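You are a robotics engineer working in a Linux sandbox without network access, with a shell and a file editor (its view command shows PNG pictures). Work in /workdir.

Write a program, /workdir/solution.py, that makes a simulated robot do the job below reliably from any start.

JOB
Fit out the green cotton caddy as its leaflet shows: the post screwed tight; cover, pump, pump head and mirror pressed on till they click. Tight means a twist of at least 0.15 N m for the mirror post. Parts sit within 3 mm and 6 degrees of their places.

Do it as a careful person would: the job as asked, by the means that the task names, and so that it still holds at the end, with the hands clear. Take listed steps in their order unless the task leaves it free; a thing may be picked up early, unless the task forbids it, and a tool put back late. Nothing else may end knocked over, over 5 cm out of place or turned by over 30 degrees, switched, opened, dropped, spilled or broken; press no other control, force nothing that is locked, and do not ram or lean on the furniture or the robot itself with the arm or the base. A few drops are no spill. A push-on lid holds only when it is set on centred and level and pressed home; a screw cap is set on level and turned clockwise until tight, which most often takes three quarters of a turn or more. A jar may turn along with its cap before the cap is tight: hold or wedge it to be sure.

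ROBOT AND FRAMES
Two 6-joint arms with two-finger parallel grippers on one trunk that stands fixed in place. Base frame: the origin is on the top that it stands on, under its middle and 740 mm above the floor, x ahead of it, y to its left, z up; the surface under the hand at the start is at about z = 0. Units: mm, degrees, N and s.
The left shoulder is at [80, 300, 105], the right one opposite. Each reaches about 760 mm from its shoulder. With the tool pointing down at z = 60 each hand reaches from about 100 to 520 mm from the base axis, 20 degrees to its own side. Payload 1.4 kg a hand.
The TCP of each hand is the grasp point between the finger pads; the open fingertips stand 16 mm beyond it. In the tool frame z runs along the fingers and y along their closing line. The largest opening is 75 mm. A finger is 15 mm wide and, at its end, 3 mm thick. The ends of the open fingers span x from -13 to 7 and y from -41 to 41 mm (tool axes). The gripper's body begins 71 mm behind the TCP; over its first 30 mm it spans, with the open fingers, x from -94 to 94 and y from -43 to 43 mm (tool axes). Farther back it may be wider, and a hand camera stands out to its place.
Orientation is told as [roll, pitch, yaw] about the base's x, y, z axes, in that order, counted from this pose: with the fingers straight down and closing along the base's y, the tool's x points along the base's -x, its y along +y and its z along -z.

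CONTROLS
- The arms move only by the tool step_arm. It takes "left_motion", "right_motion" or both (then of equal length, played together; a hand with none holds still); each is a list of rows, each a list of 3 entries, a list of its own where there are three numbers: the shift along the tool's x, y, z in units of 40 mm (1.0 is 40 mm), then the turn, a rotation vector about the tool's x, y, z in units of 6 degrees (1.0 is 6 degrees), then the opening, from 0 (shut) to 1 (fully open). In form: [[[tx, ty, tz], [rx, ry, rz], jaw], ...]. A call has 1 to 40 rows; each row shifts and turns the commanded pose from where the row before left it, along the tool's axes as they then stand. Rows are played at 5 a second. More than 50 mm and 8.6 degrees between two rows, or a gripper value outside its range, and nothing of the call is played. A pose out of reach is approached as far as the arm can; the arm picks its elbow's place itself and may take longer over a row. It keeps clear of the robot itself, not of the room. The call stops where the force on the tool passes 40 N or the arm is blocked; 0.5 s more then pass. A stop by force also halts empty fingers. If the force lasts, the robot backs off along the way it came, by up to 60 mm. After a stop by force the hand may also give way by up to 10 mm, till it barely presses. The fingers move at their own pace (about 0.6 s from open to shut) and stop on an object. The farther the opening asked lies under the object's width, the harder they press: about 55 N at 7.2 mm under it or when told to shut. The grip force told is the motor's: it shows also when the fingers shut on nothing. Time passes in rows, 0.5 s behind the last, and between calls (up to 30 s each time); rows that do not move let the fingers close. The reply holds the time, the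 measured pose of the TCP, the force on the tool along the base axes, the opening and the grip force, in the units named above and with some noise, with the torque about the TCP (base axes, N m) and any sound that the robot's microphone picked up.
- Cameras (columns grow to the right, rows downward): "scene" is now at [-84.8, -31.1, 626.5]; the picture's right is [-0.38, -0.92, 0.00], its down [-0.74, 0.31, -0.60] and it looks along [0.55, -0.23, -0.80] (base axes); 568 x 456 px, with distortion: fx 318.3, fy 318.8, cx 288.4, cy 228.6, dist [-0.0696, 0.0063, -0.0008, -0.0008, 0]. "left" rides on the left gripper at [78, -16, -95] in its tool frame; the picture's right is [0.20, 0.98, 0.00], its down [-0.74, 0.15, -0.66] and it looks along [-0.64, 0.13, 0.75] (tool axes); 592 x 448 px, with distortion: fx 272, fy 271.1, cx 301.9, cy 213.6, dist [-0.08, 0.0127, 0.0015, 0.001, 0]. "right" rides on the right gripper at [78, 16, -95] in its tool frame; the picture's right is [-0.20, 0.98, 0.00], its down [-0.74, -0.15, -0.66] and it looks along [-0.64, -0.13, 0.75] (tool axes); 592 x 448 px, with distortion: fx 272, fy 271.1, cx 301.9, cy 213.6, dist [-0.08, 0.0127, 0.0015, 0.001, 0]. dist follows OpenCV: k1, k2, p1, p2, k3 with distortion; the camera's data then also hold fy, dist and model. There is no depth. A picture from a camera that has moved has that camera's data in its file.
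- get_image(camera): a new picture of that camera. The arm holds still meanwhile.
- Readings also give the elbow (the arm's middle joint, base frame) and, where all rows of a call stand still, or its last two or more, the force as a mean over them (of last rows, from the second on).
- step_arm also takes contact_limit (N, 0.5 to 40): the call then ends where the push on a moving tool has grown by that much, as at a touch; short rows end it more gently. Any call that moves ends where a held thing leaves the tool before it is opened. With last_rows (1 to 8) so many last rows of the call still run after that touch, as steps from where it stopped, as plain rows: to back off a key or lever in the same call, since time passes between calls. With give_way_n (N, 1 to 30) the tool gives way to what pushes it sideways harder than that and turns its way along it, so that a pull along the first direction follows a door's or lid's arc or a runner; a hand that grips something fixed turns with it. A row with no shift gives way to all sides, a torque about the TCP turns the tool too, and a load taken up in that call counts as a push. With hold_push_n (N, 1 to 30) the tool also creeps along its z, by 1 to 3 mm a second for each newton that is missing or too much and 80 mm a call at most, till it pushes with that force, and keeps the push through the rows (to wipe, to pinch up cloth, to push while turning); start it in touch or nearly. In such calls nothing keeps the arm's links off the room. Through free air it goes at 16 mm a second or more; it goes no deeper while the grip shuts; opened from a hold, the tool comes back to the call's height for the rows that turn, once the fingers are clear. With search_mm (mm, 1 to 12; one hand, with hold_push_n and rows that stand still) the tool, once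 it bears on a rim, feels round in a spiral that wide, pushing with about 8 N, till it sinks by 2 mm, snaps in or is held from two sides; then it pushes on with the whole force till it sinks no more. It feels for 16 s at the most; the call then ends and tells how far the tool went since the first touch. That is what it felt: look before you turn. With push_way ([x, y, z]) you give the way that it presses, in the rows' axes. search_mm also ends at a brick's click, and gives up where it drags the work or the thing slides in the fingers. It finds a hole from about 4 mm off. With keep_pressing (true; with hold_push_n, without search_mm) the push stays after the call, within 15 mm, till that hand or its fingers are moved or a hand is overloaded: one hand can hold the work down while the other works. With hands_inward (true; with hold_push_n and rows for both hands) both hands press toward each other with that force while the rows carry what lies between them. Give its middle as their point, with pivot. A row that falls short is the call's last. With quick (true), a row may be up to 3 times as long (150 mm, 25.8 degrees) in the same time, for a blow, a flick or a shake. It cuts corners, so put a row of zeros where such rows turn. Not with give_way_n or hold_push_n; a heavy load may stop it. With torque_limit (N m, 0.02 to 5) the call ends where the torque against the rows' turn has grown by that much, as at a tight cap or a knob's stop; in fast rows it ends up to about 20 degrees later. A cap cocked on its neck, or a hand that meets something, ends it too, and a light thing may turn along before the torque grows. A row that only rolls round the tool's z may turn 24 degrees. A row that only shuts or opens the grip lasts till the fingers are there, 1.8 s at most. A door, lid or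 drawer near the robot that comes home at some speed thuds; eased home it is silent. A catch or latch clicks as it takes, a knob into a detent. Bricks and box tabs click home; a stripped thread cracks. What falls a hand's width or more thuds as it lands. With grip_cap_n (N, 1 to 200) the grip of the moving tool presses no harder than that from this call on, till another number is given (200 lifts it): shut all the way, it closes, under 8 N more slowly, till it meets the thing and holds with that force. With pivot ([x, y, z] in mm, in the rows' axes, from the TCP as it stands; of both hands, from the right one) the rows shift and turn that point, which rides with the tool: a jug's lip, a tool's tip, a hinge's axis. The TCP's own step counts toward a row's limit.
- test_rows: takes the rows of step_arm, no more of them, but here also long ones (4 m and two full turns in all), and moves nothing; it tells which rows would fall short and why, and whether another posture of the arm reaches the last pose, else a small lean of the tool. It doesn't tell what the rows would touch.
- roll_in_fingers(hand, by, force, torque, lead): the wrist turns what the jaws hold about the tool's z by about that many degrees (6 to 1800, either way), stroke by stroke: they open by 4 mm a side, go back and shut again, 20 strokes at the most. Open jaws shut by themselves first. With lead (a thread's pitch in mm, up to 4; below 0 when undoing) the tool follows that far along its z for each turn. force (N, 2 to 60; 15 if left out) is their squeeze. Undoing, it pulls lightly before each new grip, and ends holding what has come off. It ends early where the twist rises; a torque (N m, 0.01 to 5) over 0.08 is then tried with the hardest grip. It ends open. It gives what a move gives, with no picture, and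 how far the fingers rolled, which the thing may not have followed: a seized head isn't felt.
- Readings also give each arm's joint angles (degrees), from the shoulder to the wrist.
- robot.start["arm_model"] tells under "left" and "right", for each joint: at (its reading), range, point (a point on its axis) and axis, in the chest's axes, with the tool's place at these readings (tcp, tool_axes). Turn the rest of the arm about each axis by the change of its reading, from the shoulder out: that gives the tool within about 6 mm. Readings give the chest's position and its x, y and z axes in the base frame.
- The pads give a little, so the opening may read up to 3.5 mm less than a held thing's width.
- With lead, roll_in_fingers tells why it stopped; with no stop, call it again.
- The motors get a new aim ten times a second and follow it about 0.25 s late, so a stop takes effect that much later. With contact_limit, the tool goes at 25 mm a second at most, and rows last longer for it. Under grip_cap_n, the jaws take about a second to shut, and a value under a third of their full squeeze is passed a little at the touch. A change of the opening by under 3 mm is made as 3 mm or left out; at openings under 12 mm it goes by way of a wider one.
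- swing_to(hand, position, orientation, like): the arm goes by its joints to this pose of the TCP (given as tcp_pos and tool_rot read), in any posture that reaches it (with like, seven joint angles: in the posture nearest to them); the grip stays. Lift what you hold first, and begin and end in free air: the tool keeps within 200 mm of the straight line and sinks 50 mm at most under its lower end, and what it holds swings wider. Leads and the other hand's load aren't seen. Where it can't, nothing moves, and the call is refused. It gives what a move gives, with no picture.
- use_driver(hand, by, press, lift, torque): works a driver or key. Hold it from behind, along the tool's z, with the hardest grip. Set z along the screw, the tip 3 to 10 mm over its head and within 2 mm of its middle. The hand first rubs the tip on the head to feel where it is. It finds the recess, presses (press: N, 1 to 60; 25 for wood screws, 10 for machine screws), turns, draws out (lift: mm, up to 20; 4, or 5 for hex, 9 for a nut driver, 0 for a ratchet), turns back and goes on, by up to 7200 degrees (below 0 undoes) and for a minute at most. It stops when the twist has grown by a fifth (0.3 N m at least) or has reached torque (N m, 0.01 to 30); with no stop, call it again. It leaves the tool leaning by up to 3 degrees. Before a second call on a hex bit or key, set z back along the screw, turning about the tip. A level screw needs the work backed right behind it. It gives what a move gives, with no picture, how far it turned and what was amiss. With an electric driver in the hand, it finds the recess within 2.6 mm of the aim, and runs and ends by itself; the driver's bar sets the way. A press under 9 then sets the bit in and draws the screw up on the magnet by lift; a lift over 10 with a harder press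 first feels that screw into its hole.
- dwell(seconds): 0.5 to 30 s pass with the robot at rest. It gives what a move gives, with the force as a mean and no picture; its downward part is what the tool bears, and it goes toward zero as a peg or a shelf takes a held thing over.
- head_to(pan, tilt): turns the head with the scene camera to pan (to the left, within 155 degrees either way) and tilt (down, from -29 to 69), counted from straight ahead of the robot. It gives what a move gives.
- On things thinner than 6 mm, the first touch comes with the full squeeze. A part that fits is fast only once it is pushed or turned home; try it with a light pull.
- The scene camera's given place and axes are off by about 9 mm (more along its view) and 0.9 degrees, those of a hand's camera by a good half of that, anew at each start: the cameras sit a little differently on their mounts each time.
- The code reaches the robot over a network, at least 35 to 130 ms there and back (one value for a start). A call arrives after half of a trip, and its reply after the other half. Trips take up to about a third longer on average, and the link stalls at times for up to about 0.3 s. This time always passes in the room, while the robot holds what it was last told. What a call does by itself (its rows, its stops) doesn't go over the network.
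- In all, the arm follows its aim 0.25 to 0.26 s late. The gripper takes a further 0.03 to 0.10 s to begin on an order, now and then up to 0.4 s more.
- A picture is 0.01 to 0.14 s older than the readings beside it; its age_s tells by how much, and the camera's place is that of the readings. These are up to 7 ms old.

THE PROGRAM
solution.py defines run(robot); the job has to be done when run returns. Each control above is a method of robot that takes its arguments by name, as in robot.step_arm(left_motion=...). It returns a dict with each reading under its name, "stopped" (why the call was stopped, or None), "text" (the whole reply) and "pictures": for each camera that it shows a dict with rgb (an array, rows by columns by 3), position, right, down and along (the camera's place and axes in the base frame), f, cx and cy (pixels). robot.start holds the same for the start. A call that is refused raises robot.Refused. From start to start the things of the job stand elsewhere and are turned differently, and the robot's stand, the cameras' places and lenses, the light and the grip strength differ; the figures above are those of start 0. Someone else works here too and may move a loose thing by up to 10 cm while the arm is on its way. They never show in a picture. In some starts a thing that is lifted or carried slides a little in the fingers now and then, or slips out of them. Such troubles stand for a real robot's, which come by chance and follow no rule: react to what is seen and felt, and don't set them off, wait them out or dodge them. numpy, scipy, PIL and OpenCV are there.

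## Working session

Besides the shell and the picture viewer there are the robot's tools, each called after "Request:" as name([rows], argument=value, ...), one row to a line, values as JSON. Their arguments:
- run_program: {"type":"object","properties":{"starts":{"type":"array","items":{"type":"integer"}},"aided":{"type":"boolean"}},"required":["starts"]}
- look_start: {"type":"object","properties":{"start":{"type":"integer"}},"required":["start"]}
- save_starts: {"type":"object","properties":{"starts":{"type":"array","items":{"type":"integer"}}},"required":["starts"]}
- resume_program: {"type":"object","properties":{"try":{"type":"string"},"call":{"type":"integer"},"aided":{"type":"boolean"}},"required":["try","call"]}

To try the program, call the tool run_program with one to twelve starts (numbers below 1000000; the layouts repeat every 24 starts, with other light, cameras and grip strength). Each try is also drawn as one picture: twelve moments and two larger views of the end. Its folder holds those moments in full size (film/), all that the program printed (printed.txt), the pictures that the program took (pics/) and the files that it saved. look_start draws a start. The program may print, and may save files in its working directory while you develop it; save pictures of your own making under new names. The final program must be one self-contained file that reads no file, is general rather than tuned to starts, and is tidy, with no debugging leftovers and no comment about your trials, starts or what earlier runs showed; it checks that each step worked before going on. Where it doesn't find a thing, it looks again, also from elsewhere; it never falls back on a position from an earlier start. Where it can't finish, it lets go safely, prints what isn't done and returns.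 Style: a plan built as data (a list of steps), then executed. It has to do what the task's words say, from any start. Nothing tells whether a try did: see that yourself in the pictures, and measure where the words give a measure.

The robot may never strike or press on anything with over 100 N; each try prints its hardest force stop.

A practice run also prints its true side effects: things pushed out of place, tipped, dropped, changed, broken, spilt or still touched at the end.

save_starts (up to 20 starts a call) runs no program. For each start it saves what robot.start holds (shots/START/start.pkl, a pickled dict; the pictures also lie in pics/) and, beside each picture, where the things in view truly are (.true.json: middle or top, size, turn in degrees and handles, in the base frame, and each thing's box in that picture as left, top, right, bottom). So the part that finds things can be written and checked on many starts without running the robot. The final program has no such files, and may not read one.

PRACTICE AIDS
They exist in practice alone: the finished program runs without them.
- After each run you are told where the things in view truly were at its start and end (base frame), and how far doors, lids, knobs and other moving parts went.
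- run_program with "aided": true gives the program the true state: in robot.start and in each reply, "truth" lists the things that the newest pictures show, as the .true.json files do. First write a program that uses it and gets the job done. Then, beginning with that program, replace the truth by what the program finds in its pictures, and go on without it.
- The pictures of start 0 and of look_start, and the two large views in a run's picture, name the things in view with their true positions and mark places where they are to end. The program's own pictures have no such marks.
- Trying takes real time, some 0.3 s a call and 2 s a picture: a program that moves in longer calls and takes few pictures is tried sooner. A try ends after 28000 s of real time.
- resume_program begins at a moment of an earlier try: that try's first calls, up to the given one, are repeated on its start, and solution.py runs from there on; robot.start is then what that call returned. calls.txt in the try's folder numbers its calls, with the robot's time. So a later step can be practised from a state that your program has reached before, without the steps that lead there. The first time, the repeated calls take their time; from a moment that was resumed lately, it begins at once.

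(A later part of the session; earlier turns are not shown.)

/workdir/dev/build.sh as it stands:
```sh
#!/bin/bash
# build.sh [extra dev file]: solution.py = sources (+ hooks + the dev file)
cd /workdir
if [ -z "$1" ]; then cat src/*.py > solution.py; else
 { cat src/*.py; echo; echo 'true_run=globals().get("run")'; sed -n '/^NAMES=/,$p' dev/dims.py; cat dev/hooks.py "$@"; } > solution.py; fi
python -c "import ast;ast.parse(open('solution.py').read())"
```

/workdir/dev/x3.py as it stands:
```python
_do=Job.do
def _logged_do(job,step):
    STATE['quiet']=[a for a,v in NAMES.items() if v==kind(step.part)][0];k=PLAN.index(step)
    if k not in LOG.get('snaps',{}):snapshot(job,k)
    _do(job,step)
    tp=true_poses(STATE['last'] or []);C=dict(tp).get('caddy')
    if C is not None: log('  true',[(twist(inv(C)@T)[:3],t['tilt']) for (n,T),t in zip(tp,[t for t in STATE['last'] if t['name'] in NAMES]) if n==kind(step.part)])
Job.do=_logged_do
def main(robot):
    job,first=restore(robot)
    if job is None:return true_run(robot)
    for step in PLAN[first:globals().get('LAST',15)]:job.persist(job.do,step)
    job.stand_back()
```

View /workdir/v/a.png

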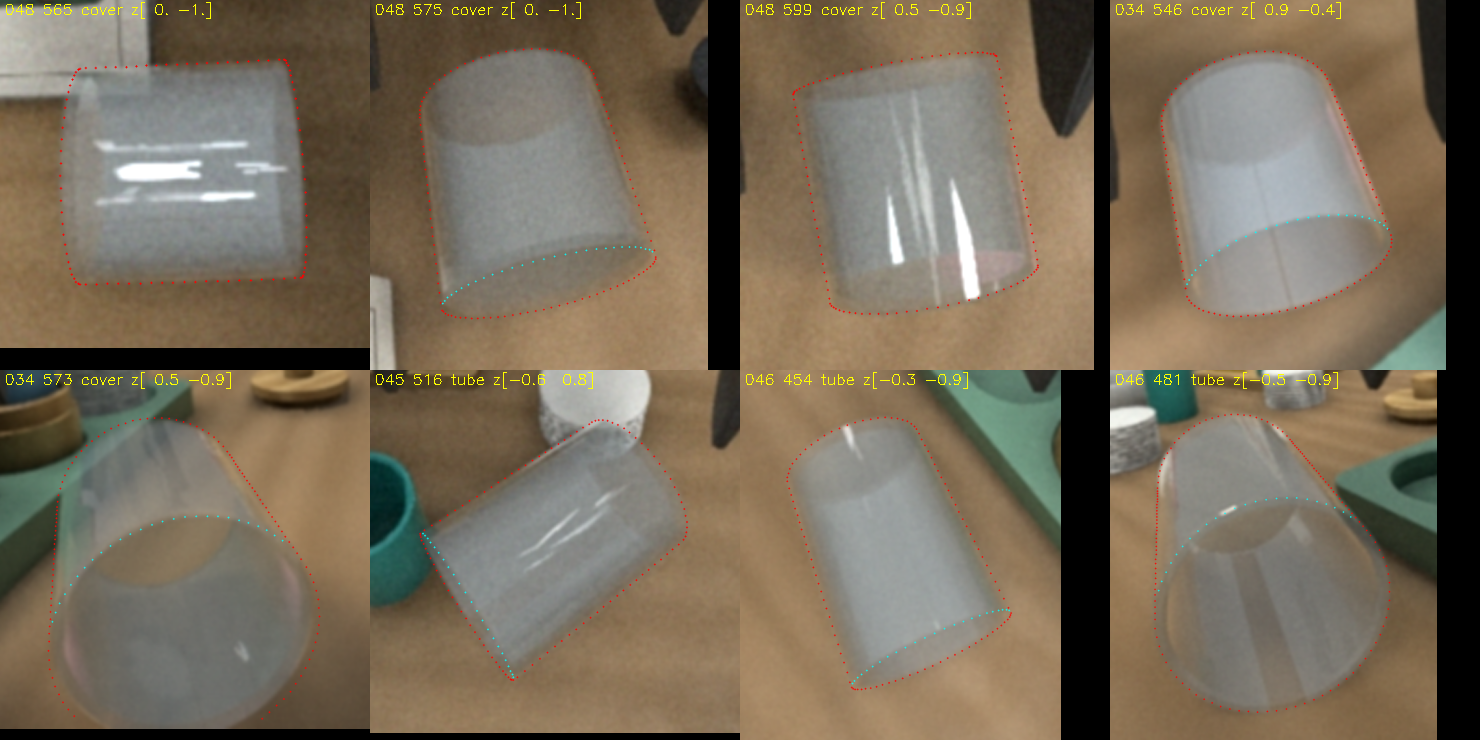

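```bash
cd /workdir; dev/build.sh dev/x3.py; rm -rf src_050; cp -r src src_050
```

```text
(no output)
```

Request:
run_program(starts=[98,99,100,101,102,103,104,105,106,107,108,109], aided=true)

```text
start 98: the program ran to its end; ended at 1059 s after 1042 calls; force stops 0; side effects: none; picture: runs/050_start98/film.png
truly, at the start (base frame, mm): caddy base middle [281.0, -55.0, 16.0], turned -87.0 degrees; ring dish middle [383.0, -45.0, 7.0], turned -94.0 degrees; pad tube middle [156.0, 36.0, 39.0], turned -68.0 degrees; bud pot middle [296.0, 129.0, 20.0], turned -93.0 degrees; toner bottle middle [532.0, 135.0, 35.0], turned -88.0 degrees; cotton pad stack middle [191.0, 202.0, 15.0], turned -88.0 degrees; cotton pad stack middle [455.0, 211.0, 15.0], turned -106.0 degrees; cotton bud bundle middle [454.0, 141.0, 36.0], turned -96.0 degrees; tube lid middle [392.0, 62.0, 14.0], turned -100.0 degrees; face brush middle [284.0, -344.0, 78.0], turned -99.0 degrees; cream spatula middle [334.0, -352.0, 68.0], turned -9.0 degrees; mirror post middle [182.0, -185.0, 49.0], turned -111.0 degrees; toner pump middle [235.0, -336.0, 39.0], turned -99.0 degrees; bud cover middle [457.0, -151.0, 27.0], turned -102.0 degrees; pump head middle [376.0, -148.0, 11.0], turned -72.0 degrees; swivel mirror middle [390.0, -361.0, 84.0], turned -99.0 degrees
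truly, at the end (base frame, mm): caddy base middle [281.0, -55.0, 16.0], turned -87.0 degrees; ring dish middle [298.0, -154.0, 25.0], turned -100.0 degrees; pad tube middle [275.0, 41.0, 44.0], turned -47.0 degrees; bud pot middle [279.0, -27.0, 25.0], turned -114.0 degrees; toner bottle middle [282.0, -90.0, 40.0], turned -177.0 degrees; cotton pad stack middle [276.0, 41.0, 54.0], turned -147.0 degrees; cotton pad stack middle [275.0, 42.0, 24.0], turned -176.0 degrees; cotton bud bundle middle [278.0, -26.0, 45.0], turned -133.0 degrees; tube lid middle [275.0, 41.0, 90.0], turned -115.0 degrees; face brush middle [256.0, -136.0, 57.0], turned -44.0 degrees; cream spatula middle [258.0, -171.0, 47.0], turned 93.0 degrees; mirror post middle [298.0, -154.0, 71.0], turned -72.0 degrees; toner pump middle [282.0, -90.0, 58.0], turned -42.0 degrees; bud cover middle [279.0, -27.0, 62.0], turned -55.0 degrees; pump head middle [282.0, -90.0, 94.0], turned -83.0 degrees; swivel mirror middle [298.0, -154.0, 151.0], turned -87.0 degrees

start 99: the program ran to its end; ended at 1140 s after 1199 calls; force stops 0; side effects: none; picture: runs/050_start99/film.png
truly, at the start (base frame, mm): caddy base middle [237.0, -49.0, 16.0], turned -83.0 degrees; ring dish middle [376.0, -159.0, 7.0], turned -88.0 degrees; pad tube middle [300.0, 147.0, 39.0], turned -96.0 degrees; bud pot middle [461.0, 9.0, 20.0], turned -109.0 degrees; toner bottle middle [514.0, 163.0, 35.0], turned -128.0 degrees; cotton pad stack middle [188.0, 221.0, 15.0], turned -119.0 degrees; cotton pad stack middle [358.0, 230.0, 15.0], turned -95.0 degrees; cotton bud bundle middle [470.0, 92.0, 36.0], turned -90.0 degrees; tube lid middle [391.0, 96.0, 14.0], turned -79.0 degrees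; face brush middle [291.0, -337.0, 78.0], turned -83.0 degrees; cream spatula middle [341.0, -331.0, 68.0], turned 7.0 degrees; mirror post middle [317.0, -247.0, 49.0], turned -70.0 degrees; toner pump middle [241.0, -343.0, 39.0], turned -83.0 degrees; bud cover middle [469.0, -152.0, 27.0], turned -94.0 degrees; pump head middle [458.0, -268.0, 11.0], turned -93.0 degrees; swivel mirror middle [397.0, -324.0, 84.0], turned -83.0 degrees
truly, at the end (base frame, mm): caddy base middle [237.0, -49.0, 16.0], turned -83.0 degrees; ring dish middle [262.0, -145.0, 26.0], turned -59.0 degrees; pad tube middle [224.0, 47.0, 44.0], turned -121.0 degrees; bud pot middle [233.0, -22.0, 25.0], turned -121.0 degrees; toner bottle middle [241.0, -84.0, 40.0], turned -173.0 degrees; cotton pad stack middle [223.0, 47.0, 24.0], turned -84.0 degrees; cotton pad stack middle [224.0, 45.0, 54.0], turned -141.0 degrees; cotton bud bundle middle [233.0, -22.0, 45.0], turned -126.0 degrees; tube lid middle [223.0, 47.0, 90.0], turned -107.0 degrees; face brush middle [219.0, -131.0, 57.0], turned -23.0 degrees; cream spatula middle [224.0, -166.0, 47.0], turned 98.0 degrees; mirror post middle [262.0, -146.0, 71.0], turned 17.0 degrees; toner pump middle [241.0, -84.0, 58.0], turned -46.0 degrees; bud cover middle [233.0, -22.0, 62.0], turned -40.0 degrees; pump head middle [241.0, -84.0, 94.0], turned -13.0 degrees; swivel mirror middle [262.0, -146.0, 151.0], turned -82.0 degrees

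start 100: the program ran to its end; ended at 1071 s after 1187 calls; force stops 0; side effects: none; picture: runs/050_start100/film.png
truly, at the start (base frame, mm): caddy base middle [250.0, -53.0, 16.0], turned -96.0 degrees; ring dish middle [356.0, -188.0, 7.0], turned -74.0 degrees; pad tube middle [287.0, 139.0, 39.0], turned -96.0 degrees; bud pot middle [435.0, 3.0, 20.0], turned -111.0 degrees; toner bottle middle [454.0, 149.0, 35.0], turned -111.0 degrees; cotton pad stack middle [253.0, 223.0, 15.0], turned -86.0 degrees; cotton pad stack middle [373.0, 214.0, 15.0], turned -79.0 degrees; cotton bud bundle middle [474.0, 82.0, 36.0], turned -96.0 degrees; tube lid middle [370.0, 123.0, 14.0], turned -97.0 degrees; face brush middle [327.0, -323.0, 78.0], turned -108.0 degrees; cream spatula middle [375.0, -338.0, 68.0], turned -18.0 degrees; mirror post middle [285.0, -223.0, 49.0], turned -77.0 degrees; toner pump middle [279.0, -308.0, 39.0], turned -108.0 degrees; bud cover middle [440.0, -148.0, 27.0], turned -73.0 degrees; pump head middle [473.0, -238.0, 11.0], turned -86.0 degrees; swivel mirror middle [429.0, -355.0, 84.0], turned -108.0 degrees
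truly, at the end (base frame, mm): caddy base middle [250.0, -53.0, 16.0], turned -96.0 degrees; ring dish middle [251.0, -153.0, 26.0], turned -26.0 degrees; pad tube middle [260.0, 44.0, 44.0], turned -113.0 degrees; bud pot middle [252.0, -25.0, 25.0], turned -132.0 degrees; toner bottle middle [245.0, -86.0, 40.0], turned 174.0 degrees; cotton pad stack middle [260.0, 44.0, 24.0], turned -117.0 degrees; cotton pad stack middle [259.0, 44.0, 54.0], turned -118.0 degrees; cotton bud bundle middle [251.0, -24.0, 45.0], turned -128.0 degrees; tube lid middle [260.0, 43.0, 90.0], turned -120.0 degrees; face brush middle [213.0, -128.0, 57.0], turned -51.0 degrees; cream spatula middle [209.0, -162.0, 47.0], turned 84.0 degrees; mirror post middle [252.0, -153.0, 71.0], turned 5.0 degrees; toner pump middle [245.0, -86.0, 58.0], turned -39.0 degrees; bud cover middle [252.0, -25.0, 62.0], turned -38.0 degrees; pump head middle [245.0, -86.0, 94.0], turned -30.0 degrees; swivel mirror middle [252.0, -153.0, 151.0], turned -96.0 degrees

start 101: the program ran to its end; ended at 1138 s after 735 calls; force stops 0; side effects: none; picture: runs/050_start101/film.png
truly, at the start (base frame, mm): caddy base middle [264.0, -140.0, 16.0], turned -91.0 degrees; ring dish middle [361.0, -227.0, 7.0], turned -92.0 degrees; pad tube middle [299.0, 47.0, 39.0], turned -95.0 degrees; bud pot middle [439.0, -174.0, 20.0], turned -86.0 degrees; toner bottle middle [438.0, 103.0, 35.0], turned -96.0 degrees; cotton pad stack middle [260.0, 128.0, 15.0], turned -116.0 degrees; cotton pad stack middle [469.0, -14.0, 15.0], turned -88.0 degrees; cotton bud bundle middle [465.0, -91.0, 36.0], turned -93.0 degrees; tube lid middle [389.0, 1.0, 14.0], turned -78.0 degrees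; face brush middle [313.0, -447.0, 78.0], turned -87.0 degrees; cream spatula middle [363.0, -445.0, 68.0], turned 3.0 degrees; mirror post middle [296.0, -355.0, 49.0], turned -122.0 degrees; bud cover middle [374.0, -301.0, 27.0], turned -96.0 degrees; pump head middle [452.0, -359.0, 11.0], turned -88.0 degrees; swivel mirror middle [420.0, -442.0, 84.0], turned -87.0 degrees; drawer divider middle [411.0, 276.0, 17.0], turned -90.0 degrees
truly, at the end (base frame, mm): caddy base middle [264.0, -140.0, 16.0], turned -91.0 degrees; ring dish middle [274.0, -240.0, 26.0], turned -120.0 degrees; pad tube middle [265.0, -43.0, 44.0], turned -110.0 degrees; bud pot middle [264.0, -112.0, 25.0], turned -48.0 degrees; toner bottle middle [262.0, -174.0, 40.0], turned -91.0 degrees; cotton pad stack middle [265.0, -44.0, 24.0], turned -135.0 degrees; cotton pad stack middle [264.0, -43.0, 54.0], turned -87.0 degrees; cotton bud bundle middle [263.0, -113.0, 45.0], turned -64.0 degrees; tube lid middle [265.0, -43.0, 90.0], turned -96.0 degrees; face brush middle [234.0, -219.0, 57.0], turned -16.0 degrees; cream spatula middle [234.0, -253.0, 47.0], turned 89.0 degrees; mirror post middle [275.0, -239.0, 71.0], turned -33.0 degrees; toner pump middle [262.0, -174.0, 58.0], turned -48.0 degrees; bud cover middle [264.0, -112.0, 62.0], turned -39.0 degrees; pump head middle [262.0, -174.0, 94.0], turned -62.0 degrees; swivel mirror middle [275.0, -239.0, 151.0], turned -91.0 degrees
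Trying again: the hand does not get down to the pads 2.

start 102: the program ran to its end; ended at 1113 s after 758 calls; force stops 0; side effects: none; picture: runs/050_start102/film.png
truly, at the start (base frame, mm): caddy base middle [248.0, -52.0, 16.0], turned -96.0 degrees; ring dish middle [420.0, -61.0, 7.0], turned -115.0 degrees; pad tube middle [251.0, 140.0, 39.0], turned -86.0 degrees; bud pot middle [366.0, 41.0, 20.0], turned -76.0 degrees; toner bottle middle [501.0, 185.0, 35.0], turned -67.0 degrees; cotton pad stack middle [150.0, 216.0, 15.0], turned -102.0 degrees; cotton pad stack middle [402.0, 221.0, 15.0], turned -106.0 degrees; cotton bud bundle middle [454.0, 101.0, 36.0], turned -68.0 degrees; tube lid middle [329.0, 142.0, 14.0], turned -84.0 degrees; face brush middle [320.0, -340.0, 78.0], turned -95.0 degrees; cream spatula middle [370.0, -345.0, 68.0], turned -5.0 degrees; mirror post middle [184.0, -247.0, 49.0], turned -103.0 degrees; toner pump middle [270.0, -336.0, 39.0], turned -95.0 degrees; bud cover middle [380.0, -230.0, 27.0], turned -81.0 degrees; pump head middle [424.0, -160.0, 11.0], turned -87.0 degrees; swivel mirror middle [426.0, -350.0, 84.0], turned -95.0 degrees
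truly, at the end (base frame, mm): caddy base middle [248.0, -52.0, 16.0], turned -96.0 degrees; ring dish middle [250.0, -152.0, 25.0], turned -111.0 degrees; pad tube middle [257.0, 44.0, 44.0], turned -99.0 degrees; bud pot middle [250.0, -25.0, 25.0], turned -93.0 degrees; toner bottle middle [244.0, -87.0, 40.0], turned 174.0 degrees; cotton pad stack middle [258.0, 45.0, 24.0], turned -164.0 degrees; cotton pad stack middle [255.0, 44.0, 54.0], turned -144.0 degrees; cotton bud bundle middle [249.0, -24.0, 45.0], turned -101.0 degrees; tube lid middle [256.0, 44.0, 90.0], turned -106.0 degrees; face brush middle [212.0, -129.0, 57.0], turned -41.0 degrees; cream spatula middle [208.0, -162.0, 47.0], turned 84.0 degrees; mirror post middle [251.0, -152.0, 71.0], turned 12.0 degrees; toner pump middle [244.0, -87.0, 58.0], turned -41.0 degrees; bud cover middle [250.0, -25.0, 62.0], turned -40.0 degrees; pump head middle [244.0, -87.0, 94.0], turned -59.0 degrees; swivel mirror middle [251.0, -152.0, 151.0], turned -96.0 degrees
Trying again: the left arm was stopped on its way.

start 103: the program ran to its end; ended at 1042 s after 675 calls; force stops 0; side effects: none; picture: runs/050_start103/film.png
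truly, at the start (base frame, mm): caddy base middle [280.0, -47.0, 16.0], turned -93.0 degrees; ring dish middle [385.0, -96.0, 7.0], turned -119.0 degrees; pad tube middle [201.0, 173.0, 39.0], turned -59.0 degrees; bud pot middle [440.0, -2.0, 20.0], turned -96.0 degrees; toner bottle middle [478.0, 171.0, 35.0], turned -71.0 degrees; cotton pad stack middle [295.0, 228.0, 15.0], turned -71.0 degrees; cotton pad stack middle [379.0, 225.0, 15.0], turned -64.0 degrees; cotton bud bundle middle [488.0, 81.0, 36.0], turned -101.0 degrees; tube lid middle [387.0, 109.0, 14.0], turned -124.0 degrees; face brush middle [378.0, -303.0, 78.0], turned -108.0 degrees; cream spatula middle [425.0, -319.0, 68.0], turned -18.0 degrees; mirror post middle [174.0, -223.0, 49.0], turned -109.0 degrees; toner pump middle [330.0, -288.0, 39.0], turned -108.0 degrees; bud cover middle [472.0, -105.0, 27.0], turned -87.0 degrees; pump head middle [381.0, -191.0, 11.0], turned -115.0 degrees; swivel mirror middle [480.0, -336.0, 84.0], turned -108.0 degrees
truly, at the end (base frame, mm): caddy base middle [280.0, -48.0, 16.0], turned -93.0 degrees; ring dish middle [286.0, -147.0, 26.0], turned -116.0 degrees; pad tube middle [285.0, 49.0, 44.0], turned -68.0 degrees; bud pot middle [281.0, -19.0, 25.0], turned -113.0 degrees; toner bottle middle [277.0, -81.0, 40.0], turned 176.0 degrees; cotton pad stack middle [285.0, 49.0, 54.0], turned -104.0 degrees; cotton pad stack middle [284.0, 49.0, 24.0], turned -99.0 degrees; cotton bud bundle middle [280.0, -19.0, 45.0], turned -130.0 degrees; tube lid middle [284.0, 49.0, 90.0], turned -142.0 degrees; face brush middle [247.0, -125.0, 57.0], turned -65.0 degrees; cream spatula middle [245.0, -159.0, 47.0], turned 86.0 degrees; mirror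 post middle [287.0, -147.0, 71.0], turned -91.0 degrees; toner pump middle [277.0, -81.0, 58.0], turned -51.0 degrees; bud cover middle [281.0, -19.0, 62.0], turned -46.0 degrees; pump head middle [277.0, -81.0, 94.0], turned -89.0 degrees; swivel mirror middle [287.0, -147.0, 151.0], turned -93.0 degrees

start 104: the program ran to its end; ended at 1423 s after 1317 calls; force stops 0; side effects: none; picture: runs/050_start104/film.png
truly, at the start (base frame, mm): caddy base middle [237.0, -57.0, 16.0], turned -112.0 degrees; ring dish middle [392.0, -71.0, 7.0], turned -95.0 degrees; pad tube middle [186.0, 138.0, 39.0], turned -67.0 degrees; bud pot middle [379.0, 54.0, 20.0], turned -87.0 degrees; toner bottle middle [479.0, 223.0, 35.0], turned -113.0 degrees; cotton pad stack middle [235.0, 220.0, 15.0], turned -92.0 degrees; cotton pad stack middle [409.0, 145.0, 15.0], turned -104.0 degrees; cotton bud bundle middle [466.0, 77.0, 36.0], turned -93.0 degrees; tube lid middle [288.0, 136.0, 14.0], turned -88.0 degrees; face brush middle [371.0, -329.0, 78.0], turned -70.0 degrees; cream spatula middle [418.0, -312.0, 68.0], turned 20.0 degrees; mirror post middle [250.0, -256.0, 49.0], turned -88.0 degrees; toner pump middle [324.0, -346.0, 39.0], turned -70.0 degrees; bud cover middle [469.0, -61.0, 27.0], turned -94.0 degrees; pump head middle [420.0, -138.0, 11.0], turned -122.0 degrees; swivel mirror middle [471.0, -293.0, 84.0], turned -70.0 degrees
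truly, at the end (base frame, mm): caddy base middle [237.0, -57.0, 16.0], turned -112.0 degrees; ring dish middle [211.0, -154.0, 26.0], turned -71.0 degrees; pad tube middle [273.0, 33.0, 44.0], turned -67.0 degrees; bud pot middle [246.0, -31.0, 25.0], turned -95.0 degrees; toner bottle middle [223.0, -89.0, 40.0], turned 158.0 degrees; cotton pad stack middle [273.0, 33.0, 54.0], turned -120.0 degrees; cotton pad stack middle [273.0, 34.0, 24.0], turned -116.0 degrees; cotton bud bundle middle [246.0, -30.0, 45.0], turned -126.0 degrees; tube lid middle [273.0, 34.0, 90.0], turned -104.0 degrees; face brush middle [181.0, -120.0, 57.0], turned -25.0 degrees; cream spatula middle [168.0, -153.0, 47.0], turned 68.0 degrees; mirror post middle [211.0, -154.0, 71.0], turned -1.0 degrees; toner pump middle [223.0, -89.0, 58.0], turned -26.0 degrees; bud cover middle [246.0, -31.0, 62.0], turned -69.0 degrees; pump head middle [223.0, -89.0, 94.0], turned -95.0 degrees; swivel mirror middle [211.0, -154.0, 151.0], turned -112.0 degrees
Trying again: the bottle has been moved.
Trying again: the pump is not in the hand as it should be.
Trying again: the pump is not in the hand as it should be.
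Trying again: the pump is not in the hand as it should be.

start 105: the program ran to its end; ended at 1111 s after 751 calls; force stops 0; side effects: none; picture: runs/050_start105/film.png
truly, at the start (base frame, mm): caddy base middle [289.0, -153.0, 16.0], turned -88.0 degrees; ring dish middle [323.0, -340.0, 7.0], turned -97.0 degrees; pad tube middle [286.0, 49.0, 39.0], turned -88.0 degrees; bud pot middle [451.0, -154.0, 20.0], turned -85.0 degrees; toner bottle middle [452.0, 73.0, 35.0], turned -102.0 degrees; cotton pad stack middle [214.0, 132.0, 15.0], turned -61.0 degrees; cotton pad stack middle [343.0, 137.0, 15.0], turned -99.0 degrees; cotton bud bundle middle [472.0, -50.0, 36.0], turned -85.0 degrees; tube lid middle [373.0, 40.0, 14.0], turned -85.0 degrees; cream spatula middle [300.0, -434.0, 68.0], turned 6.0 degrees; mirror post middle [226.0, -340.0, 49.0], turned -65.0 degrees; toner pump middle [200.0, -445.0, 39.0], turned -84.0 degrees; bud cover middle [457.0, -229.0, 27.0], turned -93.0 degrees; pump head middle [408.0, -320.0, 11.0], turned -57.0 degrees; swivel mirror middle [356.0, -428.0, 84.0], turned -84.0 degrees; drawer divider middle [411.0, 276.0, 17.0], turned -90.0 degrees
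truly, at the end (base frame, mm): caddy base middle [289.0, -153.0, 16.0], turned -88.0 degrees; ring dish middle [304.0, -252.0, 26.0], turned -123.0 degrees; pad tube middle [285.0, -56.0, 44.0], turned -98.0 degrees; bud pot middle [287.0, -126.0, 25.0], turned -85.0 degrees; toner bottle middle [289.0, -187.0, 40.0], turned -178.0 degrees; cotton pad stack middle [285.0, -57.0, 24.0], turned -84.0 degrees; cotton pad stack middle [285.0, -57.0, 54.0], turned -134.0 degrees; cotton bud bundle middle [286.0, -126.0, 45.0], turned -64.0 degrees; tube lid middle [285.0, -56.0, 90.0], turned -104.0 degrees; face brush middle [262.0, -233.0, 57.0], turned 0.0 degrees; cream spatula middle [264.0, -269.0, 47.0], turned 92.0 degrees; mirror post middle [304.0, -252.0, 71.0], turned 17.0 degrees; toner pump middle [289.0, -187.0, 58.0], turned -59.0 degrees; bud cover middle [287.0, -126.0, 62.0], turned -51.0 degrees; pump head middle [289.0, -187.0, 94.0], turned -43.0 degrees; swivel mirror middle [304.0, -252.0, 151.0], turned -88.0 degrees

start 106: the program ran to its end; ended at 1358 s after 1171 calls; force stops 0; side effects: none; picture: runs/050_start106/film.png
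truly, at the start (base frame, mm): caddy base middle [265.0, -53.0, 16.0], turned -85.0 degrees; ring dish middle [378.0, -96.0, 7.0], turned -89.0 degrees; pad tube middle [226.0, 140.0, 39.0], turned -70.0 degrees; bud pot middle [458.0, -42.0, 20.0], turned -80.0 degrees; toner bottle middle [485.0, 185.0, 35.0], turned -89.0 degrees; cotton pad stack middle [230.0, 244.0, 15.0], turned -82.0 degrees; cotton pad stack middle [318.0, 150.0, 15.0], turned -64.0 degrees; cotton bud bundle middle [413.0, 117.0, 36.0], turned -109.0 degrees; tube lid middle [373.0, 5.0, 14.0], turned -81.0 degrees; face brush middle [364.0, -311.0, 78.0], turned -104.0 degrees; cream spatula middle [412.0, -323.0, 68.0], turned -14.0 degrees; mirror post middle [198.0, -241.0, 49.0], turned -84.0 degrees; toner pump middle [315.0, -300.0, 39.0], turned -104.0 degrees; bud cover middle [468.0, -140.0, 27.0], turned -83.0 degrees; pump head middle [417.0, -220.0, 11.0], turned -79.0 degrees; swivel mirror middle [468.0, -336.0, 84.0], turned -104.0 degrees
truly, at the end (base frame, mm): caddy base middle [266.0, -53.0, 16.0], turned -85.0 degrees; ring dish middle [286.0, -151.0, 26.0], turned -89.0 degrees; pad tube middle [257.0, 44.0, 44.0], turned -77.0 degrees; bud pot middle [263.0, -25.0, 25.0], turned -59.0 degrees; toner bottle middle [268.0, -87.0, 40.0], turned -175.0 degrees; cotton pad stack middle [257.0, 45.0, 24.0], turned -87.0 degrees; cotton pad stack middle [257.0, 44.0, 54.0], turned -87.0 degrees; cotton bud bundle middle [262.0, -25.0, 45.0], turned -139.0 degrees; tube lid middle [257.0, 44.0, 90.0], turned -78.0 degrees; face brush middle [244.0, -134.0, 57.0], turned -44.0 degrees; cream spatula middle [247.0, -169.0, 47.0], turned 95.0 degrees; mirror post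 middle [287.0, -151.0, 71.0], turned 35.0 degrees; toner pump middle [268.0, -87.0, 58.0], turned -41.0 degrees; bud cover middle [263.0, -25.0, 62.0], turned -33.0 degrees; pump head middle [268.0, -87.0, 94.0], turned -45.0 degrees; swivel mirror middle [287.0, -151.0, 151.0], turned -85.0 degrees
Trying again: the bottle is not in the hand as it should be.
Trying again: the left arm was stopped on its way.
Trying again: the bottle is not in the hand as it should be.

start 107: the program ran to its end; ended at 1199 s after 775 calls; force stops 0; side effects: none; picture: runs/050_start107/film.png
truly, at the start (base frame, mm): caddy base middle [263.0, -58.0, 16.0], turned -96.0 degrees; ring dish middle [443.0, -67.0, 7.0], turned -60.0 degrees; pad tube middle [195.0, 141.0, 39.0], turned -99.0 degrees; bud pot middle [394.0, 39.0, 20.0], turned -90.0 degrees; toner bottle middle [449.0, 214.0, 35.0], turned -94.0 degrees; cotton pad stack middle [216.0, 260.0, 15.0], turned -103.0 degrees; cotton pad stack middle [367.0, 222.0, 15.0], turned -77.0 degrees; cotton bud bundle middle [472.0, 21.0, 36.0], turned -73.0 degrees; tube lid middle [369.0, 142.0, 14.0], turned -91.0 degrees; face brush middle [321.0, -326.0, 78.0], turned -109.0 degrees; cream spatula middle [368.0, -342.0, 68.0], turned -19.0 degrees; mirror post middle [239.0, -225.0, 49.0], turned -91.0 degrees; toner pump middle [274.0, -309.0, 39.0], turned -109.0 degrees; bud cover middle [382.0, -152.0, 27.0], turned -103.0 degrees; pump head middle [474.0, -200.0, 11.0], turned -99.0 degrees; swivel mirror middle [422.0, -361.0, 84.0], turned -109.0 degrees
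truly, at the end (base frame, mm): caddy base middle [264.0, -59.0, 16.0], turned -96.0 degrees; ring dish middle [265.0, -159.0, 26.0], turned -27.0 degrees; pad tube middle [274.0, 38.0, 44.0], turned -100.0 degrees; bud pot middle [267.0, -30.0, 25.0], turned -125.0 degrees; toner bottle middle [260.0, -92.0, 40.0], turned 174.0 degrees; cotton pad stack middle [273.0, 38.0, 24.0], turned -91.0 degrees; cotton pad stack middle [273.0, 37.0, 54.0], turned -113.0 degrees; cotton bud bundle middle [266.0, -30.0, 45.0], turned -97.0 degrees; tube lid middle [274.0, 38.0, 90.0], turned -114.0 degrees; face brush middle [227.0, -134.0, 57.0], turned -60.0 degrees; cream spatula middle [223.0, -168.0, 47.0], turned 83.0 degrees; mirror post middle [265.0, -158.0, 71.0], turned -21.0 degrees; toner pump middle [260.0, -92.0, 58.0], turned -45.0 degrees; bud cover middle [267.0, -30.0, 62.0], turned -90.0 degrees; pump head middle [260.0, -92.0, 94.0], turned -67.0 degrees; swivel mirror middle [265.0, -158.0, 151.0], turned -96.0 degrees
Trying again: the mirror does not go in.

start 108: the program ran to its end; ended at 1051 s after 692 calls; force stops 0; side effects: none; picture: runs/050_start108/film.png
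truly, at the start (base frame, mm): caddy base middle [279.0, -57.0, 16.0], turned -97.0 degrees; ring dish middle [452.0, -42.0, 7.0], turned -82.0 degrees; pad tube middle [214.0, 138.0, 39.0], turned -119.0 degrees; bud pot middle [387.0, 45.0, 20.0], turned -90.0 degrees; toner bottle middle [485.0, 163.0, 35.0], turned -71.0 degrees; cotton pad stack middle [226.0, 224.0, 15.0], turned -82.0 degrees; cotton pad stack middle [405.0, 146.0, 15.0], turned -115.0 degrees; cotton bud bundle middle [462.0, 71.0, 36.0], turned -91.0 degrees; tube lid middle [323.0, 136.0, 14.0], turned -88.0 degrees; face brush middle [334.0, -334.0, 78.0], turned -88.0 degrees; cream spatula middle [384.0, -335.0, 68.0], turned 2.0 degrees; mirror post middle [313.0, -254.0, 49.0], turned -68.0 degrees; toner pump middle [284.0, -335.0, 39.0], turned -88.0 degrees; bud cover middle [478.0, -154.0, 27.0], turned -94.0 degrees; pump head middle [473.0, -221.0, 11.0], turned -71.0 degrees; swivel mirror middle [441.0, -331.0, 84.0], turned -88.0 degrees
truly, at the end (base frame, mm): caddy base middle [279.0, -57.0, 16.0], turned -98.0 degrees; ring dish middle [279.0, -157.0, 26.0], turned -82.0 degrees; pad tube middle [291.0, 39.0, 44.0], turned -123.0 degrees; bud pot middle [282.0, -29.0, 25.0], turned -78.0 degrees; toner bottle middle [275.0, -90.0, 40.0], turned 172.0 degrees; cotton pad stack middle [292.0, 39.0, 24.0], turned -104.0 degrees; cotton pad stack middle [292.0, 40.0, 54.0], turned -123.0 degrees; cotton bud bundle middle [281.0, -29.0, 45.0], turned -117.0 degrees; tube lid middle [292.0, 40.0, 90.0], turned -105.0 degrees; face brush middle [241.0, -132.0, 57.0], turned -41.0 degrees; cream spatula middle [237.0, -166.0, 47.0], turned 83.0 degrees; mirror post middle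 [279.0, -157.0, 71.0], turned 18.0 degrees; toner pump middle [275.0, -90.0, 58.0], turned -38.0 degrees; bud cover middle [282.0, -29.0, 62.0], turned -64.0 degrees; pump head middle [275.0, -90.0, 94.0], turned -38.0 degrees; swivel mirror middle [279.0, -157.0, 151.0], turned -98.0 degrees

start 109: the program ran to its end; ended at 1246 s after 1340 calls; force stops 0; side effects: none; picture: runs/050_start109/film.png
truly, at the start (base frame, mm): caddy base middle [254.0, -48.0, 16.0], turned -95.0 degrees; ring dish middle [364.0, -109.0, 7.0], turned -61.0 degrees; pad tube middle [286.0, 141.0, 39.0], turned -93.0 degrees; bud pot middle [440.0, 4.0, 20.0], turned -73.0 degrees; toner bottle middle [483.0, 191.0, 35.0], turned -105.0 degrees; cotton pad stack middle [183.0, 217.0, 15.0], turned -90.0 degrees; cotton pad stack middle [363.0, 234.0, 15.0], turned -87.0 degrees; cotton bud bundle middle [494.0, 123.0, 36.0], turned -75.0 degrees; tube lid middle [386.0, 122.0, 14.0], turned -74.0 degrees; face brush middle [381.0, -302.0, 78.0], turned -91.0 degrees; cream spatula middle [435.0, -305.0, 68.0], turned -3.0 degrees; mirror post middle [348.0, -237.0, 49.0], turned -99.0 degrees; toner pump middle [335.0, -300.0, 39.0], turned -93.0 degrees; bud cover middle [458.0, -86.0, 27.0], turned -105.0 degrees; pump head middle [411.0, -185.0, 11.0], turned -94.0 degrees; swivel mirror middle [492.0, -308.0, 84.0], turned -93.0 degrees
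truly, at the end (base frame, mm): caddy base middle [254.0, -48.0, 16.0], turned -96.0 degrees; ring dish middle [257.0, -147.0, 26.0], turned -55.0 degrees; pad tube middle [263.0, 49.0, 44.0], turned -110.0 degrees; bud pot middle [256.0, -20.0, 25.0], turned -93.0 degrees; toner bottle middle [251.0, -81.0, 40.0], turned 174.0 degrees; cotton pad stack middle [262.0, 49.0, 24.0], turned -41.0 degrees; cotton pad stack middle [262.0, 47.0, 54.0], turned -86.0 degrees; cotton bud bundle middle [255.0, -20.0, 45.0], turned -112.0 degrees; tube lid middle [262.0, 48.0, 90.0], turned -99.0 degrees; face brush middle [218.0, -124.0, 57.0], turned -40.0 degrees; cream spatula middle [215.0, -158.0, 47.0], turned 84.0 degrees; mirror post middle [258.0, -147.0, 71.0], turned -31.0 degrees; toner pump middle [251.0, -81.0, 58.0], turned -42.0 degrees; bud cover middle [256.0, -20.0, 62.0], turned -77.0 degrees; pump head middle [251.0, -81.0, 94.0], turned -62.0 degrees; swivel mirror middle [258.0, -147.0, 151.0], turned -96.0 degrees
Trying again: the pads 2 has been moved.
Trying again: the left arm was stopped on its way.
```

```bash
cd /workdir; for s in 102 106 109; do echo == $s; grep -B4 "stopped on its way" runs/050_start$s/out.txt | cut -c1-260; done; echo == 101; grep -B9 "TROUBLE" runs/050_start101/out.txt | cut -c1-150 | grep "off\|STEP\|TROU"; echo == 104; grep -B5 "TROUBLE the pump" runs/050_start104/out.txt | cut -c1-190;  echo == 107; sed -n '/STEP mirror/,/TROUBLE/p' runs/050_start107/out.txt | cut -c1-170 | grep -v "caddy" | head -40
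```

```text
== 102
[311 611] STEP pads 1 left tilt 0 cost 5.0 goal [273.1  50.2   9. ] 0
[317 623]   part pads 1 [1.4 1.1 0.2 0.  0.  0. ] [0.85, 1.0, 0.0, 154.0, 1.0]
[319 625]   part pads 1 [0.2 0.  0.4 0.  0.  0. ] [0.83, 1.0, 0.0, 163.0, 1.0]
[320 626]    SAYS step_arm None left hand out of reach, approached as far as the arm can: row 5 (row 5: the arm would meet the robot's body; short by 3.0 mm and 0.0 degrees)
[320 626] TROUBLE the left arm was stopped on its way
== 106
[310 642]   grasp off [ 0.  -0.7 -1.4  0.2 -0.1  0.3]
[312 645]   width 39.8 26.5
[314 646]   held [-2.3 -0.2  0.9 -0.6  2.8 -0.3] [0.38, 0.81] wide [-3.4 -0.5  2.8 -0.5  0.3  0.7] 0.46 39.8
[315 650]    SAYS step_arm stopped in row 4 (left hand): the held thing left the tool; the commanded pose is now the measured one stopped in row 4 (left hand): the held thing left the tool; the commanded pose is now the measured one
[315 650] TROUBLE the left arm was stopped on its way
== 109
[543 1000]   grasp off [ 0.1 -1.9 -1.   0.1 -0.1  0. ]
[546 1004]   width 16.6 20.3
[548 1005]   held [-1.5 -0.   0.9 -0.4  0.5  0. ] [0.73, 0.85] wide [-1.2  0.   1.3 -0.4  0.3  0. ] 0.73 16.6
[549 1010]    SAYS step_arm stopped in row 4 (left hand): the held thing left the tool; the commanded pose is now the measured one stopped in row 4 (left hand): the held thing left the tool; the commanded pose is now the measured one
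[549 1010] TROUBLE the left arm was stopped on its way
== 101
[363 697]   grasp off [ 4.3  2.5 -3.  -0.1  0.3 -0.1]
[365 699]   grasp off [-3.6  0.8 -9.3  0.2 -1.   0. ]
[367 701]   grasp off [-1.2 -1.  -4.9  0.2 -0.8  0.2]
[369 702]   grasp off [-1.5 -1.1 -6.3  0.1 -0.7 -0.1]
[369 702] TROUBLE the hand does not get down to the pads 2
== 104
[409 836]   part pump [ 0.1  0.  -0.1  0.   0.  -0. ] [0.51, 0.54, 0.01, 135.0, 0.83]
[411 838]   part pump [ 0.6 -0.3 -0.2  0.   0.  -0. ] [0.32, 0.16, 0.0, 163.0, 0.81]
[411 838]   grasp off [ 0.4 -2.4  1.1 -0.1  0.3  0.3]
[414 842]   width 27.9 54.8
[416 844]   held [-1.8  0.2  0.7 -0.7  0.1  0. ] [0.29, 0.21] wide [-1.8  0.2  0.8 -0.8  0.3  0. ] 0.3 27.9
[416 844] TROUBLE the pump is not in the hand as it should be
--
[435 896]   part pump [-0.   0.1 -0.2  0.   0.  -0. ] [0.49, 0.56, 0.01, 137.0, 0.83]
[437 898]   part pump [ 0.3 -0.5 -0.2  0.   0.  -0. ] [0.34, 0.16, 0.0, 165.0, 0.8]
[437 898]   grasp off [ 0.4 -2.3  1.8 -0.1  0.2  0.4]
[439 902]   width 27.9 54.1
[441 904]   held [-0.6  0.   0.  -0.2  0.2  0. ] [0.3, 0.27] wide [-1.2  0.2 -0.5 -0.  -0.   0. ] 0.29 27.9
[441 904] TROUBLE the pump is not in the hand as it should be
--
[472 987]   part pump [-0.4  0.1 -0.2  0.   0.  -0. ] [0.44, 0.45, 0.0, 135.0, 0.85]
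[474 990]   part pump [ 1.2 -0.1 -0.1  0.   0.   0. ] [0.3, 0.12, 0.0, 161.0, 0.82]
[474 990]   grasp off [ 0.5 -0.2  0.5 -0.1  0.1 -0.1]
[476 993]   width 27.9 53.8
[478 995]   held [-1.3  0.   0.1  0.1 -0.1  0. ] [0.27, 0.2] wide [-2.3  0.2 -0.8  0.3  0.3  0. ] 0.27 27.9
[478 995] TROUBLE the pump is not in the hand as it should be
== 107
[618 1036] STEP mirror right tilt 15 cost 2.9 goal [ 268.  -165.   109.4] 0
[624 1043]   part mirror [ 0.5 -0.4 -0.2  0.   0.   0.2] [0.45, 0.35, 0.33, 263.0, 1.0]
[626 1045]   part mirror [-0.2 -0.6 -0.1  0.   0.  -0.1] [0.46, 0.32, 0.27, 280.0, 1.0]
[628 1048]   part mirror [ 1.8 -0.2 -0.5  0.   0.   0.1] [0.51, 0.23, 0.12, 320.0, 1.0]
[628 1048]   grasp off [-1.8  1.5 -0.2 -0.2 -0.3  0. ]
[631 1051]   width 62.5 51.7
[633 1052]   held [-0.4  0.1  0.   1.6 -0.7 -0.1] [0.5, 0.21] wide [-0.5  0.1 -0.1  1.8 -0.8 -0.1] 0.5 62.5
[635 1058]   held [-0.9  0.2  1.9  0.1 -1.3 -0.1] [0.53, 0.54] wide [-0.4  0.1  2.2  1.1 -0.7  0. ] 0.54 62.4
[635 1058]   host [-0.5  0.1  0.1 -0.1  0.   0. ] [0.64, 0.96, 0.0, 148.0, 0.87]
[637 1061]   held [-0.9  0.2  1.9  0.  -1.2 -0.1] [0.54, 0.53] wide [-0.4  0.1  2.3  0.2 -0.5  0. ] 0.55 62.4
[637 1061]   host [-0.5  0.   0.1 -0.2 -0.   0. ] [0.7, 0.97, 0.02, 143.0, 0.78]
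[637 1061]   at 10 0 [ 0.6  0.4 15.1]
[640 1065]   held [-0.9  0.1  1.9 -0.2 -1.3  0. ] [0.54, 0.49] wide [-0.4  0.1  2.2 -0.1 -0.6  0.1] 0.55 62.4
[640 1065]   host [-0.5  0.1  0.2 -0.3  0.1 -0. ] [0.68, 0.96, 0.01, 131.0, 0.7]
[640 1065]   at 10 1 [-0.3  0.2 10.9] bias [-1.4 -0.7  0. ] [2.5 0.8 6.8]
[643 1069]   held [ 0.6 -0.1  0.7  0.   0.3 -0.1] [0.54, 0.49] wide [ 0.9 -0.1  0.9  0.7  0.5 -0. ] 0.54 62.4
[643 1069]   host [-0.6  0.2  0.2 -0.2  0.1  0. ] [0.69, 0.95, 0.01, 132.0, 0.71]
[643 1069]   at 10 2 [-2.4 -0.  10.7] bias [-1.3 -1.3  0. ] [0.6 1.4 5.6]
[646 1074]   held [ 0.4 -0.1  0.5  0.4 -0.1  0. ] [0.54, 0.5] wide [ 0.7 -0.1  0.7  1.6  0.3  0.1] 0.54 62.4
[646 1074]   host [-0.6  0.1  0.1 -0.2  0.  -0. ] [0.7, 0.97, 0.0, 133.0, 0.71]
[646 1074]   at 10 3 [-0.1 -1.4 10.8] bias [-0.9 -1.1  0. ] [2.4 0.5 9.2]
[649 1078]   held [ 0.4 -0.1  0.6 -0.1  0.2 -0. ] [0.54, 0.46] wide [ 0.7 -0.1  0.8  0.   0.5  0. ] 0.55 62.4
[649 1078]   host [-0.4  0.1  0.2 -0.2  0.  -0. ] [0.69, 0.96, 0.0, 132.0, 0.7]
[649 1078]   at 10 4 [-1.  -0.4 10.7] bias [-1.3 -0.7  0. ] [2.  1.5 6.3]
[652 1082]   held [ 0.5 -0.1  0.5 -0.1  0.1  0. ] [0.53, 0.51] wide [ 0.8 -0.1  0.7  1.   0.2  0. ] 0.54 62.4
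[652 1082]   host [-0.4  0.2  0.2 -0.2  0.1 -0. ] [0.7, 0.96, 0.0, 131.0, 0.7]
[652 1082]   at 10 5 [-1.4  0.8 10.9] bias [-1.6 -0.5  0. ] [2.2 0.1 7.8]
[655 1086]   held [ 0.5 -0.1  0.6 -0.2 -0.2 -0. ] [0.53, 0.52] wide [ 0.8 -0.1  0.8 -0.1  0.2  0. ] 0.54 62.4
[655 1086]   host [-0.5  0.1  0.2 -0.2  0.  -0. ] [0.73, 0.96, 0.0, 130.0, 0.7]
[655 1086]   at 10 6 [-2.1  1.1 10.7] bias [-1.2 -0.9  0. ] [2.1 1.2 6.3]
[658 1090]   held [ 0.5 -0.   0.5  0.2 -0.   0. ] [0.55, 0.49] wide [ 0.7 -0.1  0.7  0.3  0.3  0. ] 0.55 62.4
[658 1090]   host [-0.6  0.2  0.2 -0.2  0.   0. ] [0.72, 0.93, 0.02, 131.0, 0.7]
[658 1090]   at 10 7 [-3.2 -0.1 10.7] bias [-1.  -1.3  0. ] [0.3 1.4 4.5]
[661 1094]   held [ 0.4 -0.1  0.5 -0.1  0.2  0. ] [0.54, 0.48] wide [ 0.7 -0.1  0.7  1.5  0.4  0. ] 0.53 62.4
[661 1094]   host [-0.6  0.2  0.2 -0.3 -0.1 -0. ] [0.68, 0.96, 0.02, 135.0, 0.73]
[661 1094]   at 10 8 [ 0.5 -0.9 10.9] bias [-1.6 -1.2  0. ] [1.5 0.6 5.5]
[664 1098]   held [ 0.6 -0.1  0.7  0.1 -0.2  0. ] [0.54, 0.49] wide [ 0.9 -0.1  0.9  1.4  0.2  0. ] 0.55 62.4
[664 1098]   host [-0.6  0.1  0.2 -0.2  0.1  0. ] [0.69, 0.92, 0.02, 132.0, 0.71]
[664 1098]   at 10 9 [-1.2 -0.4 11.1] bias [-1.1 -1.3  0. ] [1.3 2.3 7. ]
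[667 1102]   held [ 0.6 -0.1  0.7  0.5 -0.1 -0. ] [0.54, 0.5] wide [ 1.  -0.1  1.   0.6  0.3  0. ] 0.55 62.4
```

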